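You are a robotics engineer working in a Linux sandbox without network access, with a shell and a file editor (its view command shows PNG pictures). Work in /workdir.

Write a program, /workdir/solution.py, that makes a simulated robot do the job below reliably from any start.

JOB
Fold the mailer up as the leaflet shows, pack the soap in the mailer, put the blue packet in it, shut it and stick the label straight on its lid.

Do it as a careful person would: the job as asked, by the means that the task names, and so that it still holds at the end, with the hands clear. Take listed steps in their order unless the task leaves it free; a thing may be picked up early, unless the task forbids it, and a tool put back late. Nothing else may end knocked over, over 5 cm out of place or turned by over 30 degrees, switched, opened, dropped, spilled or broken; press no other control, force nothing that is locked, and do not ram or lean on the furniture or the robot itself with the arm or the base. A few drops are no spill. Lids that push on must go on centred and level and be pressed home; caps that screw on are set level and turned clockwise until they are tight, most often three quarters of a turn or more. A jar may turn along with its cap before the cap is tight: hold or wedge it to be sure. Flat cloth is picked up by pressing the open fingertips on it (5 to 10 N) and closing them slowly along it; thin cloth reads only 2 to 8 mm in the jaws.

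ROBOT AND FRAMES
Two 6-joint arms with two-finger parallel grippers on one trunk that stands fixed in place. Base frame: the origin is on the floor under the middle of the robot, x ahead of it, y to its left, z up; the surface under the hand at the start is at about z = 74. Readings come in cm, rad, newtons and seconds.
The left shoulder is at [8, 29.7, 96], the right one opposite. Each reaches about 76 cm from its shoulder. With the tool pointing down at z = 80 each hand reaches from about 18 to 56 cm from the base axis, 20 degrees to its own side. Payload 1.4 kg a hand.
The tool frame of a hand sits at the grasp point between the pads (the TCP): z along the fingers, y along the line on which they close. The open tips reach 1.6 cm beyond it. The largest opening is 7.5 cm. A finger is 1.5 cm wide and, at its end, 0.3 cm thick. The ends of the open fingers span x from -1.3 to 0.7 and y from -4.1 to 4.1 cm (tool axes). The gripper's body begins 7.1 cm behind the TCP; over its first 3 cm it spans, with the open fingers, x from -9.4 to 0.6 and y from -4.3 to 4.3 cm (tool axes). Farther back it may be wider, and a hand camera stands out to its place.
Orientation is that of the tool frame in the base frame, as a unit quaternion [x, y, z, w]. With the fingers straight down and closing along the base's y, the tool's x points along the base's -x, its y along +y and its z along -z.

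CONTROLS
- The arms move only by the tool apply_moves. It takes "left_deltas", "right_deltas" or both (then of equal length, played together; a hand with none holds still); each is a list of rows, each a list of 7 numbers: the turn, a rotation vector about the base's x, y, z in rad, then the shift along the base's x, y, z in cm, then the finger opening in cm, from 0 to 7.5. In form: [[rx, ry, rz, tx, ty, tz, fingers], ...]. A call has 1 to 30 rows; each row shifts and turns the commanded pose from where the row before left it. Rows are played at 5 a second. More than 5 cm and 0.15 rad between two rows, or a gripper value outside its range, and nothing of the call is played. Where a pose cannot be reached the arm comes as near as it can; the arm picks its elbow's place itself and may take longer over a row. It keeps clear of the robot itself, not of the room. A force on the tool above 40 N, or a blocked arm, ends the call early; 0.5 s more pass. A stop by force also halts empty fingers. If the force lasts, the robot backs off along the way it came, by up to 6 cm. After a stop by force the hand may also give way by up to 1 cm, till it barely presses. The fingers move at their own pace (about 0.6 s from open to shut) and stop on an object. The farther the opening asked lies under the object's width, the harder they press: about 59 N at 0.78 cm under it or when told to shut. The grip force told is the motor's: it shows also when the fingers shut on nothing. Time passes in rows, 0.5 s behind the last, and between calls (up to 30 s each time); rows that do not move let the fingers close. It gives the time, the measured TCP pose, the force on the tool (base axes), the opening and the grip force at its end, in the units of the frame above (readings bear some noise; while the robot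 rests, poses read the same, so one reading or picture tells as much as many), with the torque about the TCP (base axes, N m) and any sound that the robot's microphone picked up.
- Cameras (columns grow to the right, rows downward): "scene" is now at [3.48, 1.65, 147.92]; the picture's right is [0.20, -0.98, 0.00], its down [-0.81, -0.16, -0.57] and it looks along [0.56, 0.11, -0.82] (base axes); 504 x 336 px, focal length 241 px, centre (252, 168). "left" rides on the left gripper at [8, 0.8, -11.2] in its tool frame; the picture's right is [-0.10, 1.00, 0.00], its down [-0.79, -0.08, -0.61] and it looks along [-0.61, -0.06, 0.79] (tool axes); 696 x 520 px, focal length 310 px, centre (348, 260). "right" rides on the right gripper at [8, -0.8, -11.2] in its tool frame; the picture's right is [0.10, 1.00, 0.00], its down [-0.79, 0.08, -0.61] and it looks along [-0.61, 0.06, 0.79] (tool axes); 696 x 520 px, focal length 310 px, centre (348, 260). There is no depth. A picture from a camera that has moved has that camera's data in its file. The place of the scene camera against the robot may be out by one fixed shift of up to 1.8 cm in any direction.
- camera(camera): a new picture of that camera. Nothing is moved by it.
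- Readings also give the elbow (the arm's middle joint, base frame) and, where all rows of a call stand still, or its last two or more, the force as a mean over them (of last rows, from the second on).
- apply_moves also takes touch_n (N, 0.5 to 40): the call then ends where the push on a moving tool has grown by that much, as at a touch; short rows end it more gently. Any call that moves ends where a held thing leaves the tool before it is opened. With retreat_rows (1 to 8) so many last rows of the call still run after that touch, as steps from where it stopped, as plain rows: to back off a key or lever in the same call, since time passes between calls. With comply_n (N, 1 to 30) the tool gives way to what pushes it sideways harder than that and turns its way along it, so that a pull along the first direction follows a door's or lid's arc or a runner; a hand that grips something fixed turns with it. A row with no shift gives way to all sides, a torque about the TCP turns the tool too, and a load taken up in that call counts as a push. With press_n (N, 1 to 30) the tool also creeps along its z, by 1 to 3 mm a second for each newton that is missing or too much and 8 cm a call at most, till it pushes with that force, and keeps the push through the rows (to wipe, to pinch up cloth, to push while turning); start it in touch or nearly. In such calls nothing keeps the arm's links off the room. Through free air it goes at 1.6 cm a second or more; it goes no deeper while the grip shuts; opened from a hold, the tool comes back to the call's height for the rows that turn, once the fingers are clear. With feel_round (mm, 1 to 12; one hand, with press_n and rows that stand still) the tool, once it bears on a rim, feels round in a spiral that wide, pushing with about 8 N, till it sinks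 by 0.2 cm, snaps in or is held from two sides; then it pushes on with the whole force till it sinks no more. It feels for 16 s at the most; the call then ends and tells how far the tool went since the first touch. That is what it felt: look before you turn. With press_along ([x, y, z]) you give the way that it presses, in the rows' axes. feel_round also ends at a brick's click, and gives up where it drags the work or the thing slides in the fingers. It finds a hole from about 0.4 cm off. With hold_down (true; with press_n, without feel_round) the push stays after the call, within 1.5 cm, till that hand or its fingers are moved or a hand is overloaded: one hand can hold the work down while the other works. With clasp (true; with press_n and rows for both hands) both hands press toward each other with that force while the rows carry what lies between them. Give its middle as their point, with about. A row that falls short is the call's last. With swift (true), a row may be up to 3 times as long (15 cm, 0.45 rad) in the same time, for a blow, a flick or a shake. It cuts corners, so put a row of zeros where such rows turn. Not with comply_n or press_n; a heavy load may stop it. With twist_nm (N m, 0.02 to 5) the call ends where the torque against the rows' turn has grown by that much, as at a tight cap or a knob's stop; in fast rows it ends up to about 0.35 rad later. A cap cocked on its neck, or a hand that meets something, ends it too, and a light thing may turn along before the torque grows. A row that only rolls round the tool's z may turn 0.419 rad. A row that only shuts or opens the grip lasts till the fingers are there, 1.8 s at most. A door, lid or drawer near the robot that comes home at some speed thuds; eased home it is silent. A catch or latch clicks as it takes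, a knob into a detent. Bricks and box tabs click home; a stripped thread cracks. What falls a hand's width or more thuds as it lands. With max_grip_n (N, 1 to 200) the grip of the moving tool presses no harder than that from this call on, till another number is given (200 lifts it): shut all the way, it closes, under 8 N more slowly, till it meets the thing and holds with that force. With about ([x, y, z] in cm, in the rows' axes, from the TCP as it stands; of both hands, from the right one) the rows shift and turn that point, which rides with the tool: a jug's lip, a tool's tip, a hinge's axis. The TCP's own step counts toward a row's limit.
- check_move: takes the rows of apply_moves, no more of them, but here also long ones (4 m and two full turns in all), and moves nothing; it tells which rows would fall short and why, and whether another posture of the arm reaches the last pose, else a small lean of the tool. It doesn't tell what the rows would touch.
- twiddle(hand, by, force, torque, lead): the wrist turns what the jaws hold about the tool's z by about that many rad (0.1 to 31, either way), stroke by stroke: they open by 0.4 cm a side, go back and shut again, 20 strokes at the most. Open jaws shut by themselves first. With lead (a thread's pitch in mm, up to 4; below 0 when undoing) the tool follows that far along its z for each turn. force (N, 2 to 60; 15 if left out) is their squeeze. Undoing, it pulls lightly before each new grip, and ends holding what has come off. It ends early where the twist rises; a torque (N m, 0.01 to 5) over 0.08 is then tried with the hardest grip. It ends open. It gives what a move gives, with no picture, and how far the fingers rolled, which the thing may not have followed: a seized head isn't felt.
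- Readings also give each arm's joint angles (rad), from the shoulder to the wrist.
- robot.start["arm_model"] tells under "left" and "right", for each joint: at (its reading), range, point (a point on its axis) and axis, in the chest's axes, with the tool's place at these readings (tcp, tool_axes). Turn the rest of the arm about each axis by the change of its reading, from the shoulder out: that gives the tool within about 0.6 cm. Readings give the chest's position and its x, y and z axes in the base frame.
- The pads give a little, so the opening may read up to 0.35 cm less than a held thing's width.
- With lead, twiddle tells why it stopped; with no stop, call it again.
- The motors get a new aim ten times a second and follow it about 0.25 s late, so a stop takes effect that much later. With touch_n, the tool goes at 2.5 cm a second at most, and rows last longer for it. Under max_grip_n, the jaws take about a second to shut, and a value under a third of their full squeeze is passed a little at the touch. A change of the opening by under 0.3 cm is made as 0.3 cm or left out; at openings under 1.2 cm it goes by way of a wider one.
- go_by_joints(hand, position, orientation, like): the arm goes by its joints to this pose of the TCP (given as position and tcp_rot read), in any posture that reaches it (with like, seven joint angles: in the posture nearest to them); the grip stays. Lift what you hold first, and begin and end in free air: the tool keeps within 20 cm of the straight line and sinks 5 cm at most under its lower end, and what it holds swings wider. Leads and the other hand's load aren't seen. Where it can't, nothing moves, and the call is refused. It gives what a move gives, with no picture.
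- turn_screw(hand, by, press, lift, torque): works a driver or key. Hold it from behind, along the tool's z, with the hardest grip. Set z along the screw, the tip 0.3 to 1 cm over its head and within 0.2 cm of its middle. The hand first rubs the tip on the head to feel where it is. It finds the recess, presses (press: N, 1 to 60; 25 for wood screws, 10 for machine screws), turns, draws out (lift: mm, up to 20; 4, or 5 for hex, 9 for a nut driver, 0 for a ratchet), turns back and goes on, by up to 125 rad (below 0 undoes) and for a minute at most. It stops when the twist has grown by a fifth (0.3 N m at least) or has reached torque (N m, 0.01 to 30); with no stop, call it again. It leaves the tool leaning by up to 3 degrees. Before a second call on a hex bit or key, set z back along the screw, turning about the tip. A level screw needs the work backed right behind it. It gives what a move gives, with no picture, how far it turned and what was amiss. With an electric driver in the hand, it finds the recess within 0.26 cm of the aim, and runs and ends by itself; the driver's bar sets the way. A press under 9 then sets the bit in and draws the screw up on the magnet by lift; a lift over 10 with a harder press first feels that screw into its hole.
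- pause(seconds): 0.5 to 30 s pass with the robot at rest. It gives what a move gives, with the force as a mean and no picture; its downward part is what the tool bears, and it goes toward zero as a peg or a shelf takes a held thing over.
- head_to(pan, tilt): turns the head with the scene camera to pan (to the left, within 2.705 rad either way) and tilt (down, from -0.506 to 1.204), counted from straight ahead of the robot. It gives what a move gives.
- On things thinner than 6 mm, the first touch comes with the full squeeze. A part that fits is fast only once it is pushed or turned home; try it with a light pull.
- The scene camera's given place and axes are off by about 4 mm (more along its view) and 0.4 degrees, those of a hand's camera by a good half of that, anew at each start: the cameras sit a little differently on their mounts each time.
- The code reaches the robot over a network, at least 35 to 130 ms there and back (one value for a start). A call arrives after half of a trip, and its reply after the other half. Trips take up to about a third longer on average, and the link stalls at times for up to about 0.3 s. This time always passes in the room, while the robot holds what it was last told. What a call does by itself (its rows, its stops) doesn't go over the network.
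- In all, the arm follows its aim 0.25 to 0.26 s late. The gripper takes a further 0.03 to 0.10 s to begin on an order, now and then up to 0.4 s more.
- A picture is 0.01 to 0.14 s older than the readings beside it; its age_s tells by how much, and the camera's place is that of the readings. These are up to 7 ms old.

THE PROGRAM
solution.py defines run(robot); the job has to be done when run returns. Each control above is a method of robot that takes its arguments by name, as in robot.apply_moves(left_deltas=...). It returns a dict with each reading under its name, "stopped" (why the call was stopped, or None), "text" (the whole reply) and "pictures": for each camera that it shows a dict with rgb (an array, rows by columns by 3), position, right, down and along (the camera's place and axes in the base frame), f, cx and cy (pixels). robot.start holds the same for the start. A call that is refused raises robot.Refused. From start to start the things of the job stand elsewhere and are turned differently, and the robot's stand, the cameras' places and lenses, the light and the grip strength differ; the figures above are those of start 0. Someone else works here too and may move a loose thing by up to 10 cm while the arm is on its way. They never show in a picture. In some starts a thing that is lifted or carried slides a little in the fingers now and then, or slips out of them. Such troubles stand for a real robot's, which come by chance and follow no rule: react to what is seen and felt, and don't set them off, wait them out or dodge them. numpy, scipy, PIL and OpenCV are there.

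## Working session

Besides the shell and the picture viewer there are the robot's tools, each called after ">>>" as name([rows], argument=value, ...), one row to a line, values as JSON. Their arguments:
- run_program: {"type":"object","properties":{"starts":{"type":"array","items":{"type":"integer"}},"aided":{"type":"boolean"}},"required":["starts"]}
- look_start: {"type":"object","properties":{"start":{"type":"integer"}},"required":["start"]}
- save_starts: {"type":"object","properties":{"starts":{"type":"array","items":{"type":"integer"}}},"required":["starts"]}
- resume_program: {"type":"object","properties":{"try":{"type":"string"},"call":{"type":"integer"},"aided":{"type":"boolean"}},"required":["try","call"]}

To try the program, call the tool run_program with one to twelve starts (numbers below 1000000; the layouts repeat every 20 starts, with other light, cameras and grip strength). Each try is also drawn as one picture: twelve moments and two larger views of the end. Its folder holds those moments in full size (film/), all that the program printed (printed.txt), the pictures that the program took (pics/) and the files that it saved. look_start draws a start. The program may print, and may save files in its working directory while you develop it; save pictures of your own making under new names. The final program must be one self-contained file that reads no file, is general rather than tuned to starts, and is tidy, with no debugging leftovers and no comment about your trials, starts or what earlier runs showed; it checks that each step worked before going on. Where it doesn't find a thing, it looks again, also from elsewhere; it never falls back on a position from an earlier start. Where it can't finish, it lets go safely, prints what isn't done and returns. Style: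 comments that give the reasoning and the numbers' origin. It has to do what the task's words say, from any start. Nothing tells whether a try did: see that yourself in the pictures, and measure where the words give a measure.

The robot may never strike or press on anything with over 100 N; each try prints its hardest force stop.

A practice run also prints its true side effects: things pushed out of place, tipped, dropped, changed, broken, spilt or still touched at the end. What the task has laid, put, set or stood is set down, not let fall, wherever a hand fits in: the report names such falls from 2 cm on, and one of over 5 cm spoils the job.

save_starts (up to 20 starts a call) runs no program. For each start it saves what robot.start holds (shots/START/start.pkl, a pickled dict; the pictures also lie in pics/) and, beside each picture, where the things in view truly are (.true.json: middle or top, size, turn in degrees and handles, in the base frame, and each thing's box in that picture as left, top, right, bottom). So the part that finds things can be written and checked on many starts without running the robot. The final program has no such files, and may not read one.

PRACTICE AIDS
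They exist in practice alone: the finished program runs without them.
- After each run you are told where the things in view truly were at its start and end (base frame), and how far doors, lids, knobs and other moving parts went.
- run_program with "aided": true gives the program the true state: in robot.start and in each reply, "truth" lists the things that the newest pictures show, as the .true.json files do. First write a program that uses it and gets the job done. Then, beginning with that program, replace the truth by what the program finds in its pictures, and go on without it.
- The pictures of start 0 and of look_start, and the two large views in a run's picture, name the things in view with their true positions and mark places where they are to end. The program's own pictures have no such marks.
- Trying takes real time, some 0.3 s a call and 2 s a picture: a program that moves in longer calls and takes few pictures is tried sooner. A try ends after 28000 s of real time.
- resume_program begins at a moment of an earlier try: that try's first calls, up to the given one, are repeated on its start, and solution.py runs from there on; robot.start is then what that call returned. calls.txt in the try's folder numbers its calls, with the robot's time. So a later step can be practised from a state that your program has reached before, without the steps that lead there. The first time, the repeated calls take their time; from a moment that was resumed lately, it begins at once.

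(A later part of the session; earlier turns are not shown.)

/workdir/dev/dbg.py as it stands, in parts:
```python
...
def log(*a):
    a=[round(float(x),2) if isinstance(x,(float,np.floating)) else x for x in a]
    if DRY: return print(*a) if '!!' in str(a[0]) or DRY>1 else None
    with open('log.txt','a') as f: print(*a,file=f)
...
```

```bash
cd /workdir && for d in runs/089_* runs/082_*; do python3 - $d <<'E'
import sys,re
d=sys.argv[1]; L=open(d+'/log.txt').read().split('\n'); yaw=None; on=False; out=[]
for l in L:
    if l.startswith('STEP 13'): on=True
    t=l.split('|')[-1] if '|' in l else ''
    m=re.search(r'\byaw=(-?\d+)',t)
    if m: yaw=float(m[1])
    m=re.search(r'label=([-\d.,]+)',t)
    if m and on:
        v=[float(x) for x in m[1].split(',')]
        if abs(v[1])<12: out.append(f"{l.split()[1].replace('lay_label','').replace('press_label','P')}={v[3]-yaw:.0f}/{v[4]:.0f}")
    if 'FIND label' in l and on: out.append('F'+(re.search(r'\[(.*)\]',l)[1].split()[-1] if '[' in l else 'None'))
if out: print(d[14:],' '.join(out))
E
done
```

```text
106 FNone F-128.5 F-128.5 :9=-1/43 F2.5 :13=-3/41 :21=-4/3 :24=-4/7 :27=-4/5 F-94.5 F-94.4
107 FNone F-82. F-82. :9=-2/43 F2. :13=-4/42 :21=-4/1 :24=-4/6 :24=-4/2 :27=-4/1 F-92.2 F-92.2
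109 FNone F-74. F-74. :9=-1/43 F1.5 :21=-2/3 :24=-2/7 :27=-2/5 F-91.2 F-91.3
114 FNone F-126. F-126. :9=0/43 F3. :13=-3/42 :21=-4/3 :27=-4/3 F-94.2 F-94.2
115 FNone F-113.5 F-113.5 :9=-1/43 F3.5 :13=-4/42 :21=-4/3 :27=-4/3 F-92.4 F-92.8
117 FNone F-58.5 F-58.5 :9=-2/43 F-1.5 :13=0/42 :21=0/11 :26=-1/2 :27=-1/2 F-90.9 F-90.9
118 FNone F-109. :9=0/43 F0. :19=0/42 :21=0/5 :24=0/9 :26=-1/5 :27=-1/5 F-90. F-90.
119 FNone F-69.5 F-69.5 :9=-1/43 F0. :21=-2/5 :24=-2/9 :26=-2/4 :27=-2/4 F-90.1 F-90.2
123 FNone F-86.5 F-86.5 :9=0/42 F3. :13=-4/42 :21=-4/2 :24=-4/7 :24=-4/2 :26=-4/3 :27=-4/3 F-92.7 F-92.6
131 FNone F-59. F-59. :9=0/42 F0. :21=0/2 :26=0/3 :27=0/3 F-84.8 F-85.2
132 FNone F-79.5 F-79.5 :9=0/42 F0. :21=0/4 :26=0/1 :27=0/1 F-91.8 F-91.3
133 FNone F-79.5 F-79.5 :9=0/43 F3. :13=-3/42 :21=-2/1 :26=-2/3 :27=-2/3 F-91.3 F-91.3
100 FNone F-109.5 F-109.5 :9=1/42 F1. :21=1/1 :26=1/0 :27=1/0 F-89.3 F-89.8
101 FNone F-108.5 F-108.5 :9=-1/42 F2.5 :21=-3/1 :26=-2/3 :27=-2/3 F-91.6 F-91.6
102 FNone F-88.5 F-88.5 :9=-1/43 F0. :13=-2/41 :21=-2/0 :27=-2/0 F-91.4 F-91.3
103 FNone F-86.5 F-86. :9=0/42 F1. :13=0/42 :21=-1/0 :27=-1/2 F-92.7 F-92.5
104 FNone F-68. F-68. :9=-1/42 F2.5 :13=-5/42 :21=-5/3 :26=-5/0 :27=-5/0 F-94.2 F-94.
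105 FNone F-102.5 F-102.5 :9=-1/43 F1.5 :21=-2/6 :24=-2/10 :26=-2/5 :27=-2/5 F-91.3 F-91.7
108 FNone F-96.5 F-97. :9=0/43 F2.5 :13=-3/42 :21=-3/2 :24=-3/6 :24=-3/1 :27=-3/1 F-91.1 F-91.2
110 FNone F-84.5 F-84.5 :9=-1/43 F0. :21=-2/7 :26=0/5 :29=0/3 F-91.2 F-90.8
112 FNone F-79.5 F-80. :9=1/42 F6. :13=-4/42 :21=-5/4 :27=-4/3 F-94.6 F-94.7
116 FNone F-95.5 F-95.5 :9=-1/43 F2. :13=-3/42 :21=-3/1 :26=-3/3 :27=-3/3 F-92.3 F-93.3
```

```bash
cd /workdir; ls dev dev/lib; wc -l dev/lib/*.py; cat dev/final.sh dev/mk.sh; grep -n "def label_slip" -A45 dev/lib/*.py
```

```text
dev:
cal1.pkl
dbg.py
dbg_054.py
dry
dry.py
ed.py
final.sh
kin.py
lay.py
lg
lib
lib_054
lib_057
lib_058
lib_060
lib_062
lib_074
lib_082
lib_089
lib_094
mk.sh
o.py
off.py
old
resee.py
rs
sheet.py
sm
t1.py
t10.py
t2.py
t3.py
t4.py
t5.py
t6.py
t7.py
t9.py
vv.py
vw.py
x1.py
x2.py
x3.py
x4.py
x_054.py

dev/lib:
a_geom.py
b_mailer.py
c_vision.py
d_room.py
d_things.py
e_rig.py
f_tray.py
g_pack.py
h_main.py
   227 dev/lib/a_geom.py
    94 dev/lib/b_mailer.py
   270 dev/lib/c_vision.py
    80 dev/lib/d_room.py
   110 dev/lib/d_things.py
   494 dev/lib/e_rig.py
   594 dev/lib/f_tray.py
   447 dev/lib/g_pack.py
   184 dev/lib/h_main.py
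  2500 total
#!/bin/bash
cd /workdir; cat dev/lib/*.py | python3 -c "import sys; open('solution.py','w').write(sys.stdin.read().rstrip()+'\n')"; python3 -c "import solution"; wc -l solution.py; md5sum solution.py
#!/bin/bash
# mk.sh ["python lines appended"]
cd /workdir; cat dev/lib/*.py dev/dbg.py > solution.py; for l in "$@"; do echo "$l" >> solution.py; done; python3 -c "import solution"
dev/lib/g_pack.py:358:def label_slip(rig, grip):
dev/lib/g_pack.py-359-    """How the label lies in the right hand, against how it should, as the left hand's camera sees it."""
dev/lib/g_pack.py-360-    left, right = rig.arms
dev/lib/g_pack.py-361-    plane, level = right.here @ inv(grip.raised(0, 0)[0]), shift(z=TABLE)
dev/lib/g_pack.py-362-    options = []
dev/lib/g_pack.py-363-    for yaw, lean, pitch in product(range(-180, 180, 20), (-20, 0, 20), (0, 15, 30)):
dev/lib/g_pack.py-364-        R = pose(hand(0, 0, 0, yaw, lean, pitch)[0][:3, :3], (0, 0, 0))
dev/lib/g_pack.py-365-        sight = at(R, [-0.26, 0, 0.97])         # well clear of the fingers
dev/lib/g_pack.py-366-        options.append((5 * sight @ plane[:3, 2] + 5, [(looking(left, R, plane[:3, 3] - 22 * sight), 0)]))
dev/lib/g_pack.py-367-    rig.travel(left, *rig.choose(left, options, beside=[(right.here, 0)])[0])
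dev/lib/g_pack.py-368-    view = rig.look(left)
dev/lib/g_pack.py-369-    view.camera = level @ inv(plane) @ view.camera
dev/lib/g_pack.py-370-    seen = find_label(view, level, -0.2)        # it droops a little
dev/lib/g_pack.py-371-    if seen is None and find_feeder(rig.overview()) is not None:
dev/lib/g_pack.py-372-        rig.label_grip, right.load = None, NO_LOAD
dev/lib/g_pack.py-373-        raise Failed("the label stayed on the feeder")
dev/lib/g_pack.py-374-    return np.eye(4) if seen is None or alike(seen, level, 0.5, 2) else inv(level) @ seen
dev/lib/g_pack.py-375-
dev/lib/g_pack.py-376-
dev/lib/g_pack.py-377-def lay_label(rig):
dev/lib/g_pack.py-378-    """Lay the label down from its far end. It clings to the right hand unless the left one pins it."""
dev/lib/g_pack.py-379-    left, right = rig.arms
dev/lib/g_pack.py-380-    if rig.label_grip is None:
dev/lib/g_pack.py-381-        if label_on_lid(rig) is not None:
dev/lib/g_pack.py-382-            return
dev/lib/g_pack.py-383-        rig.label_grip = peel_label(rig)
dev/lib/g_pack.py-384-    grip = rig.label_grip
dev/lib/g_pack.py-385-    way = grip.laying()
dev/lib/g_pack.py-386-    rig.travel(right, *placed(rig.mailer.frame @ ON_LID, right, way)[0], speed=12)
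dev/lib/g_pack.py-387-    slip = label_slip(rig, grip)
dev/lib/g_pack.py-388-    label = rig.see().frame @ ON_LID
dev/lib/g_pack.py-389-    right.anchor = label @ inv(slip)
dev/lib/g_pack.py-390-    rig.travel(right, *placed(right.anchor, right, way)[0], speed=12)
dev/lib/g_pack.py-391-    *pins, (waiting, _) = rig.choose(left, [
dev/lib/g_pack.py-392-        (0.03 * np.hypot(lean, pitch - 12), [moved(P, hand(0, y, 0, yaw, lean, pitch, 0, TOE))
dev/lib/g_pack.py-393-                                             for P, y in ((label, 2.8), (label, 1), (shift(0, 5, 5) @ label, 2.8))])
dev/lib/g_pack.py-394-        for yaw, lean, pitch in product(range(-180, 180, 20), range(-30, 31, 15), (12, 25, 38, 50))],
dev/lib/g_pack.py-395-        beside=placed(label, right, way[1:]))
dev/lib/g_pack.py-396-    rig.travel(left, waiting, 0)
dev/lib/g_pack.py-397-    rig.label_grip, right.load = None, NO_LOAD
dev/lib/g_pack.py-398-    rig.move(right, way[:2] + [grip.raised(angle) for angle in (29, 22, 15, 8)], 2.5)
dev/lib/g_pack.py-399-    for T, _ in pins:
dev/lib/g_pack.py-400-        rig.follow({left: [(shift(z=0.8) @ left.here, 0), (shift(z=0.8) @ T, 0)]})
dev/lib/g_pack.py-401-        rig.feel(left, shift(z=-1.2) @ T, 8, 2)
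dev/lib/g_pack.py-402-    rig.press(left, 11)
dev/lib/g_pack.py-403-    rig.move(right, [(None, 1), (None, 2), STAY])
```

```bash
cd /workdir; cat dev/lib/g_pack.py
```

```text
# --------------------------------------------------------------------------- packing

# For each of the goods: its place in the mailer, which leaves 1 cm to spare beside the lid's
# wings, and the direction and the width across which it is gripped.
GOODS = {"soap": (shift(-2.55, 0.2, CARD), 90, 5.2), "packet": (shift(4.6, 0.2, CARD) @ rz(90), 0, 6.0)}
HANDY = (38, 34)    # where the left hand can grip a thing however it is turned
GENTLE = 7.5        # newtons: holds a light carton without denting it


def look_for(rig, name):
    """Find the soap, the packet or the feeder from the head, turning it if need be."""
    for pan in PANS:
        view = rig.overview(pan)
        place = find_feeder(view) if name == "feeder" else find_goods(view, name, feeder=rig.blocks["feeder"])
        if place is not None:
            rig.blocks[name] = Block(place, SIZES[name])
            return
    raise Failed(f"the {name} is not in sight")


def grip_on(name, place):
    """The direction and the width across which one of the goods is gripped, and the fingers' gap before."""
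    if place[2, 3] > TABLE:     # between the mailer's walls there is room only across its narrow side
        return 90, SIZES[name][1], SIZES[name][1] + 1.2
    return *GOODS[name][1:], 7.5


def carrying_ways(name, place, goals):
    """(cost, way) options: the hand before and at the thing's place, and over and at a goal."""
    across, width, gap = grip_on(name, place)
    ways = []
    for yaw, pitch, lean in product((across, across + 180), (-30, -15, 0, 8, 15, 22, 30, 38, 45), (-3, 0, 3)):
        # The lowest corner of the open fingers stays 0.35 cm over the table.
        z = 0.35 + np.abs(np.sin(np.radians([pitch, lean]))) @ [0.8, 3.75]
        G = hand(0, 0, z, yaw, lean, pitch)[0]
        ways += [(0.02 * abs(pitch - 10) + 0.08 * abs(lean),
                  [(place @ G @ shift(z=-6), gap), (place @ G, gap),
                   (shift(z=7.5) @ goal @ G, width + 0.6), (goal @ G, width + 0.6)]) for goal in goals]
    return ways


def nudge(rig, name, place):
    """Slide a thing that cannot be gripped where it lies, under a fingertip. Returns its new pose."""
    arm, top = rig.left, at(place, SIZES[name][2] * UP)

    def merit(step):
        balls = as_balls(top + np.outer([0.6, 1], step))
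        room = min(gap.min() for other, gap in rig.gaps(arm, balls).items() if other != "table")
        return 3 * min(room, 5) - np.linalg.norm((top + step)[:2] - HANDY)

    if place[2, 3] > TABLE:     # it has fallen into the mailer, too near a wall
        x, y, _ = at(inv(rig.mailer.frame), top)
        step = rig.mailer.frame[:3, :3] @ (np.clip(x, -2.5, 4.5) - x, -y, 0)
    else:
        step = max((at(rz(yaw), [10, 0, 0]) for yaw in range(0, 360, 15)), key=merit)
    way = rig.choose(arm, [(0.03 * pitch, [moved(shift(*offset), hand(*top, yaw, 0, pitch, 0, TOE))
                                           for offset in (3 * UP, 0.3 * UP, step + 0.3 * UP)])
                           for yaw in range(-180, 180, 15) for pitch in range(10, 70, 5)])
    rig.travel(arm, *way[0])
    rig.go(arm, *way[1], speed=6)
    rig.follow({arm: [STAY] * 5 + way[2:]}, 4, press_n=3, press_along=[0, 0, -1])
    rig.lift_off(arm)
    return shift(*0.9 * step) @ place


def sight(rig, name, place):
    """Where the left hand's camera sees one of the goods, which last lay at place."""
    seen = find_goods(rig.look(rig.left), name, Grid(place[:2, 3], (16, 16), 0.25), place[2, 3] - TABLE)
    if seen is None:
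        raise Failed(f"the {name} is no longer there")
    return seen @ rz(180) if abs(yaw_of(inv(place) @ seen)) > 90 else seen


def pick_up(rig, name, goals):
    """Take one of the goods with a grip that suits one of the goals. Returns the hand's pose there."""
    arm, place = rig.left, rig.blocks.pop(name).frame
    _, width, gap = grip_on(name, place)
    for _ in range(7):
        try:
            (before, _), (grip, _), _, (goal, _) = rig.choose(arm, [        # rather not turn the hand round
                (cost + 0.15 * np.linalg.norm(step_between(arm.here, way[0][0])[1]), way)
                for cost, way in carrying_ways(name, place, goals)])
        except Failed:
            place = nudge(rig, name, place)
            continue
        rig.travel(arm, before, gap)
        seen = sight(rig, name, place)
        if alike(place, seen, 0.25, 3):
            rig.settle(arm, blend(before, grip, 0.5))
            seen = sight(rig, name, place)      # it may have been moved meanwhile
            if alike(place, seen, 0.6, 5):
                break
            rig.go(arm, before)
        place = seen
    else:
        raise Failed(f"the {name} cannot be got at")
    if rig.feel(arm, grip, 6, 2.5):
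        raise Failed(f"a finger came down on the {name}")
    rig.follow({arm: [(None, 0)] * 10}, max_grip_n=GENTLE)
    if abs(arm.gap - width) > 0.7:
        raise Failed(f"the {name} was missed")
    corners = at(inv(grip), Block(place, SIZES[name]).corners())
    arm.load = np.vstack([corners, (corners + np.roll(corners, 1, 0)) / 2])
    rig.go(arm, blend(before, grip, 0.4))
    return goal


def check_held(arm, name):
    if arm.gap < SIZES[name][1] - 0.6:
        arm.load = NO_LOAD
        raise Failed(f"the {name} slipped out of the fingers")


def set_down(rig, name, goal, height):
    """Lower what the left hand carries from this height, and let go if it gets down. Returns whether it did."""
    arm = rig.left
    rig.settle(arm, shift(z=height) @ goal, 0.15)
    check_held(arm, name)
    rig.feel(arm, shift(z=-0.5) @ goal, 4, 2.5)
    check_held(arm, name)
    down = arm.here[2, 3] < goal[2, 3] + 1.2        # it may have slid that far in the fingers
    if down:
        rig.follow({arm: [(None, arm.gap + 0.65)] * 2})
        arm.load = NO_LOAD
    rig.go(arm, shift(z=height) @ goal)
    return down


def in_mailer(rig, view, name):
    """The pose of one of the goods on the mailer's floor, or on what is packed there; else None."""
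    frame = rig.mailer.frame
    grid = Grid(frame[:2, 3], (12, 12), 0.25)
    seen = find_goods(view, name, grid, CARD)
    if seen is None or np.any(np.abs(at(inv(frame), seen[:3, 3])[:2]) > (7.5, 4.5)):
        return None
    for block in rig.packed.values():
        if block.gaps(as_balls([at(inv(frame), seen[:3, 3])])) < 1:
            return find_goods(view, name, grid, CARD + block.size[2])
    return seen


def free_place(rig, name):
    """Its usual place in the mailer, or else midway between what is packed and the lid's right wing."""
    place = GOODS[name][0].copy()
    for block in rig.packed.values():
        place[0, 3] = np.clip((block.corners()[:, 0].max() + WING_X - CARD) / 2, place[0, 3], place[0, 3] + 0.9)
    return place


ELBOW_ROOM = 6      # what the open hand needs beside the thing that it picks up


def room_round(rig, name, mailer):
    """How far one of the goods is from the mailer, as seen from above."""
    return rig.blocks[name].gaps(as_balls(mailer.balls()[:, :3] * [1, 1, 0] + TABLE * UP)).min()


def note_packed(rig, name):
    seen = in_mailer(rig, rig.look(rig.left), name)
    if seen is None:
        rig.rest(rig.left)
        rig.see(["lid"])
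        seen = in_mailer(rig, rig.overview(), name)
    if seen is None:
        raise Failed(f"the {name} is not to be seen in the mailer")
    rig.packed[name] = Block(inv(rig.mailer.frame) @ seen, SIZES[name])


def lay_in(rig, name):
    left, frame = rig.left, rig.mailer.frame
    goal = inv(frame) @ pick_up(rig, name, [frame @ free_place(rig, name) @ rz(yaw) for yaw in (0, 180)])
    over = shift(0, -1.5, 8) @ goal         # a little toward the front, so as not to brush the lid
    rig.travel(left, frame @ over, speed=15)
    for x, y in ((0, 0), (0.5, -0.5), (0.5, 0.5)):
        frame = rig.see(["lid"]).frame
        rig.travel(left, frame @ over, speed=15)
        down = set_down(rig, name, frame @ shift(x, y) @ goal, 5.8)
        rig.go(left, frame @ over)
        if down:
            break
    else:
        raise Failed(f"the {name} does not go in")
    note_packed(rig, name)


def pack(rig, name):
    rig.rest(rig.left)
    rig.see(["lid"])
    fallen = in_mailer(rig, rig.overview(), name)
    if fallen is None:
        look_for(rig, name)
        if room_round(rig, name, rig.mailer) < ELBOW_ROOM:
            fetch(rig, choose_site(rig, *stages(rig)["pack"], goods=[name]))
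            rig.rest(rig.right)
        lay_in(rig, name)
        return
    # It has slipped out of the fingers into the mailer: take it up again and lay it in its place.
    rig.blocks[name] = Block(fallen, SIZES[name])
    try:
        lay_in(rig, name)
    except Failed as why:
        let_go(rig)
        note_packed(rig, name)
        print(f"The {name} stays in the mailer as it fell: {why}.")


# --------------------------------------------------------------------------- shutting

def fold_flaps(rig):
    """The right wing and the tuck flap, while the left hand steadies the lid."""
    rig.rest(rig.left)
    fetch(rig, rig.sites["flaps"])
    take_lid(rig, LEVEL)
    for flap in ("wing+", "tuck"):
        fold_flap(rig, rig.right, flap, [])
    leave_lid(rig, LEVEL)


def fold_last_wing(rig):
    hold_front(rig, rig.right, 90, rig.sites["wing"])
    fold_flap(rig, rig.left, "wing+", ["lid"])
    rig.rest(rig.left)
    rig.carry(rig.right, front_grip(90), rig.sites["shut"])
    leave_front(rig, rig.right, 90)


def wedge(lid, lean, gap, pitch=48, below=2.6):
    """The fingers over the fold of the tuck flap, the rear one this far down the back of the lid."""
    P = folded(dict(back=90, lid=lid))["lid"]
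    return hand(*at(P, [1.5, TUCK_Y - below, 0]), 90, lean, pitch, gap, TOE, 1)


def wedge_entry(lid):
    """The open fingers above that fold, and then astride it."""
    above, astride = (wedge(lid - 4, lean - np.clip(lid, 0, 50), 3.6, below=2.3) for lean in (10, 20))
    return moved(shift(*at(rx(0.5 * lid), [0, 0.5, 4.5])), above), astride


WATCHING = hand(14, -1, 23, 90, 0, 40)


def is_shut(rig):
    """A lid that has not caught springs back to 55 degrees, which shows only from the side."""
    rig.approach(rig.left, WATCHING)
    return rig.see(guesses=[dict(lid=angle) for angle in (90, 60, 45, 25, 0)])["lid"] == 90


def shut_lid(rig):
    """Hold the tuck flap bent well in, so that it passes inside the front wall, and lower the lid."""
    right = rig.right
    for _ in range(2):
        if is_shut(rig):
            return
        lid = rig.see(["lid"])["lid"]
        rig.approach(right, wedge_entry(lid)[0])
    rig.engage(right)
    rig.move(right, wedge_entry(lid)[1:], 5)
    # A gap of 2.3 cm bends the flap to 140 degrees. Bent more, it would no longer spring out
    # against the front wall, and that is what keeps the lid shut.
    rig.move(right, [wedge(lid, 2 + 18 * k - min(lid, 50), 2.3 + 1.3 * k) for k in (0.75, 0.5, 0.25, 0)],
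             5, max_grip_n=40)
    rig.move(right, [wedge(angle, max(2 - angle, -47), 2.3) for angle in range(10, 81, 10) if angle > lid], 5)
    # The hand rolls off the flap about its rear fingertip, and presses the lid home with 20 N.
    rig.move(right, [wedge(82, -38, 2.9), wedge(82, -28, 3.4, 40), wedge(82, -12, 5, 30), wedge(83, 2, 5, 15),
                     wedge(88, 2, 5, 15)], 5)
    for angle in range(92, 108, 3):
        if right.force[2] < 18:
            rig.move(right, [wedge(angle, 2, 5, 15), STAY], 1)
    rig.wait(5)
    rig.move(right, [moved(shift(z=8), wedge(90, 2, 5, 15))], 5)
    right.anchor = None
    rig.expect(dict(lid=90))
    rig.rest(right)
    if not is_shut(rig):
        raise Failed("the lid did not stay shut")


# --------------------------------------------------------------------------- the label

LID_TOP = 5.6
ON_LID = shift(1.7, 0.15, LID_TOP)      # the label's middle, as the leaflet's view from above has it
HELD = 1.4                              # how much of its length is between the pads
LAY_SLOPE = 38                          # of the hand as it lays the label; flatter, the wrist meets the trunk


class LabelGrip:
    """The right hand's grip on the label's near end, in the label's frame.

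    finger is the one that goes underneath, and skew turns the hand in the label's plane.
    """

    def __init__(self, finger, skew):
        self.finger, self.skew = finger, skew

    def pose(self, y, z, slope, gap):
        """The lower fingertip at y, z from the near end, with the hand pointing down by slope."""
        return moved(shift(0, y - LABEL[1] / 2, z) @ rx(-slope) @ rz(self.skew),
                     hand(0, 0, 0, -90 * self.finger, 90 * self.finger, 0, gap, 0, self.finger))

    def raised(self, angle, slope=LAY_SLOPE, gap=0, radius=LABEL[1] - HELD):
        """The grip with the label raised by angle about its far end."""
        return self.pose(LABEL[1] - radius * np.cos(np.radians(angle)), radius * np.sin(np.radians(angle)), slope, gap)

    def peeling(self, slope):
        """The ways by which the lower finger hooks the free end, the fingers shut, and the label peels off."""
        # With the lower fingertip 1.1 cm under the label, the upper one stays 0.7 cm over the feeder.
        ahead, gap = 1.1 / np.tan(np.radians(slope)), max(1.8 / np.cos(np.radians(slope)), 4)
        hook = (ahead - 2.5, 0), (ahead - 1, -1.1), (ahead + 0.1, -1.1), (HELD, 0)
        return ([self.pose(y, z, slope, gap) for y, z in hook],
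                [self.pose(HELD, 0.2, slope, max(less, 0)) for less in np.arange(gap - 1, -4, -1)],
                [self.raised(angle, slope, 0, radius)
                 for angle, radius in ((14, 6.1), (29, 6.1), (43, 6.2), (52, 6.6), (54, 10))])

    def laying(self):
        """The hand over the lid, with the label's far end down, with all of it down, and drawn away."""
        return [moved(shift(z=2.5), self.raised(LAY_SLOPE)), self.raised(LAY_SLOPE), self.raised(8, gap=2),
                self.raised(5, gap=2, radius=9), self.raised(24, gap=2, radius=12)]


def lower_finger(rig):
    """The finger that the wrist's range lets pass under the label, as the feeder is turned."""
    x, y, _ = at(inv(rig.blocks["feeder"].frame), rig.right.foot)
    return 1 if np.degrees(np.arctan2(-x, -y)) > 28 else -1


def peel_label(rig):
    """Take the label off the feeder by the end that juts out. Returns the grip."""
    right, height = rig.right, SIZES["feeder"][2]
    look_for(rig, "feeder")
    lid = rig.mailer.frame @ ON_LID
    label = rig.blocks["feeder"].frame @ inv(FEEDER_FROM_LABEL)
    for _ in range(4):
        options = {}
        for skew, slope in product(range(-15, 46, 10), range(45, 76, 5)):
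            grip = LabelGrip(lower_finger(rig), lower_finger(rig) * skew)
            hook, _, peel = grip.peeling(slope)
            options[grip, slope] = (0.03 * abs(slope - 60) + 0.02 * abs(skew - 15),
                                    placed(label @ shift(z=height), right, [hook[0], peel[-1]])
                                    + placed(lid, right, grip.laying()))
        way = rig.choose(right, options.values())
        grip, slope = next(key for key in options if options[key][1] is way)
        rig.travel(right, shift(z=2) @ way[0][0], 4)
        before, label = label, find_label(rig.look(right), label, height)
        if label is None:
            raise Failed("the label is not on the feeder")
        rig.blocks["feeder"].frame = label @ FEEDER_FROM_LABEL
        if alike(before, label, 0.3, 2):
            break
    right.anchor = label @ shift(z=height)
    hook, pinch, peel = grip.peeling(slope)
    rig.move(right, hook, 3)
    rig.move(right, pinch, 5, max_grip_n=30)
    rig.move(right, peel, 3)
    right.load = at(inv(grip.raised(0, 0)[0]), rectangle(LABEL))
    return grip


def label_slip(rig, grip):
    """How the label lies in the right hand, against how it should, as the left hand's camera sees it."""
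    left, right = rig.arms
    plane, level = right.here @ inv(grip.raised(0, 0)[0]), shift(z=TABLE)
    options = []
    for yaw, lean, pitch in product(range(-180, 180, 20), (-20, 0, 20), (0, 15, 30)):
        R = pose(hand(0, 0, 0, yaw, lean, pitch)[0][:3, :3], (0, 0, 0))
        sight = at(R, [-0.26, 0, 0.97])         # well clear of the fingers
        options.append((5 * sight @ plane[:3, 2] + 5, [(looking(left, R, plane[:3, 3] - 22 * sight), 0)]))
    rig.travel(left, *rig.choose(left, options, beside=[(right.here, 0)])[0])
    view = rig.look(left)
    view.camera = level @ inv(plane) @ view.camera
    seen = find_label(view, level, -0.2)        # it droops a little
    if seen is None and find_feeder(rig.overview()) is not None:
        rig.label_grip, right.load = None, NO_LOAD
        raise Failed("the label stayed on the feeder")
    return np.eye(4) if seen is None or alike(seen, level, 0.5, 2) else inv(level) @ seen


def lay_label(rig):
    """Lay the label down from its far end. It clings to the right hand unless the left one pins it."""
    left, right = rig.arms
    if rig.label_grip is None:
        if label_on_lid(rig) is not None:
            return
        rig.label_grip = peel_label(rig)
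    grip = rig.label_grip
    way = grip.laying()
    rig.travel(right, *placed(rig.mailer.frame @ ON_LID, right, way)[0], speed=12)
    slip = label_slip(rig, grip)
    label = rig.see().frame @ ON_LID
    right.anchor = label @ inv(slip)
    rig.travel(right, *placed(right.anchor, right, way)[0], speed=12)
    *pins, (waiting, _) = rig.choose(left, [
        (0.03 * np.hypot(lean, pitch - 12), [moved(P, hand(0, y, 0, yaw, lean, pitch, 0, TOE))
                                             for P, y in ((label, 2.8), (label, 1), (shift(0, 5, 5) @ label, 2.8))])
        for yaw, lean, pitch in product(range(-180, 180, 20), range(-30, 31, 15), (12, 25, 38, 50))],
        beside=placed(label, right, way[1:]))
    rig.travel(left, waiting, 0)
    rig.label_grip, right.load = None, NO_LOAD
    rig.move(right, way[:2] + [grip.raised(angle) for angle in (29, 22, 15, 8)], 2.5)
    for T, _ in pins:
        rig.follow({left: [(shift(z=0.8) @ left.here, 0), (shift(z=0.8) @ T, 0)]})
        rig.feel(left, shift(z=-1.2) @ T, 8, 2)
    rig.press(left, 11)
    rig.move(right, [(None, 1), (None, 2), STAY])
    rig.move(right, way[3:], 3)
    right.anchor = None
    rig.lift_off(left, 1.5)
    rig.go(left, waiting)


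def label_on_lid(rig):
    """The label's pose on the shut lid, or None."""
    for arm in rig.arms:
        rig.rest(arm)
    wanted = rig.see().frame @ ON_LID
    seen = find_label(rig.overview(), wanted, LID_TOP)
    return seen @ shift(z=LID_TOP) if seen is not None and alike(seen, wanted, 5, 45) else None


def press_label(rig):
    """Dab the label down along its middle and at its corners; rubbing would drag the mailer."""
    left = rig.left
    rig.rest(rig.right)
    shut_lid(rig)
    label = label_on_lid(rig)
    if label is None:
        raise Failed("the label is not on the lid")
    label = label @ shift(z=-CARD)
    points = [(1.4, 3.1), (-1.4, 3.1), (0, 1.9), (0, 0.6), (0, -0.6), (0, -1.9), (1.4, -3.1), (-1.4, -3.1)]
    way = rig.choose(left, [(cost, [(label @ shift(*point) @ inv(label) @ T, 0) for point in [(0, 0, 4)] + points])
                            for cost, T in pressing(label, [(0, 0)])])
    rig.travel(left, *way[0])
    for T, _ in way[1:]:
        rig.follow({left: [(shift(z=1) @ left.here, 0), (shift(z=0.8) @ T, 0)]})
        rig.feel(left, shift(z=-1.2) @ T, 8, 2)
    rig.lift_off(left, 4)
    if not is_shut(rig):
        raise Failed("the lid has come open")


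def check_label(rig):
    label = label_on_lid(rig)
    if label is None or not alike(label, rig.mailer.frame @ ON_LID, 1.5, 6):
        raise Failed("the label does not lie straight on the lid")
    off = inv(rig.mailer.frame @ ON_LID) @ label
    print(f"The label lies {np.hypot(*off[:2, 3]):.1f} cm from its place, turned by {abs(yaw_of(off)):.1f} degrees.")
```

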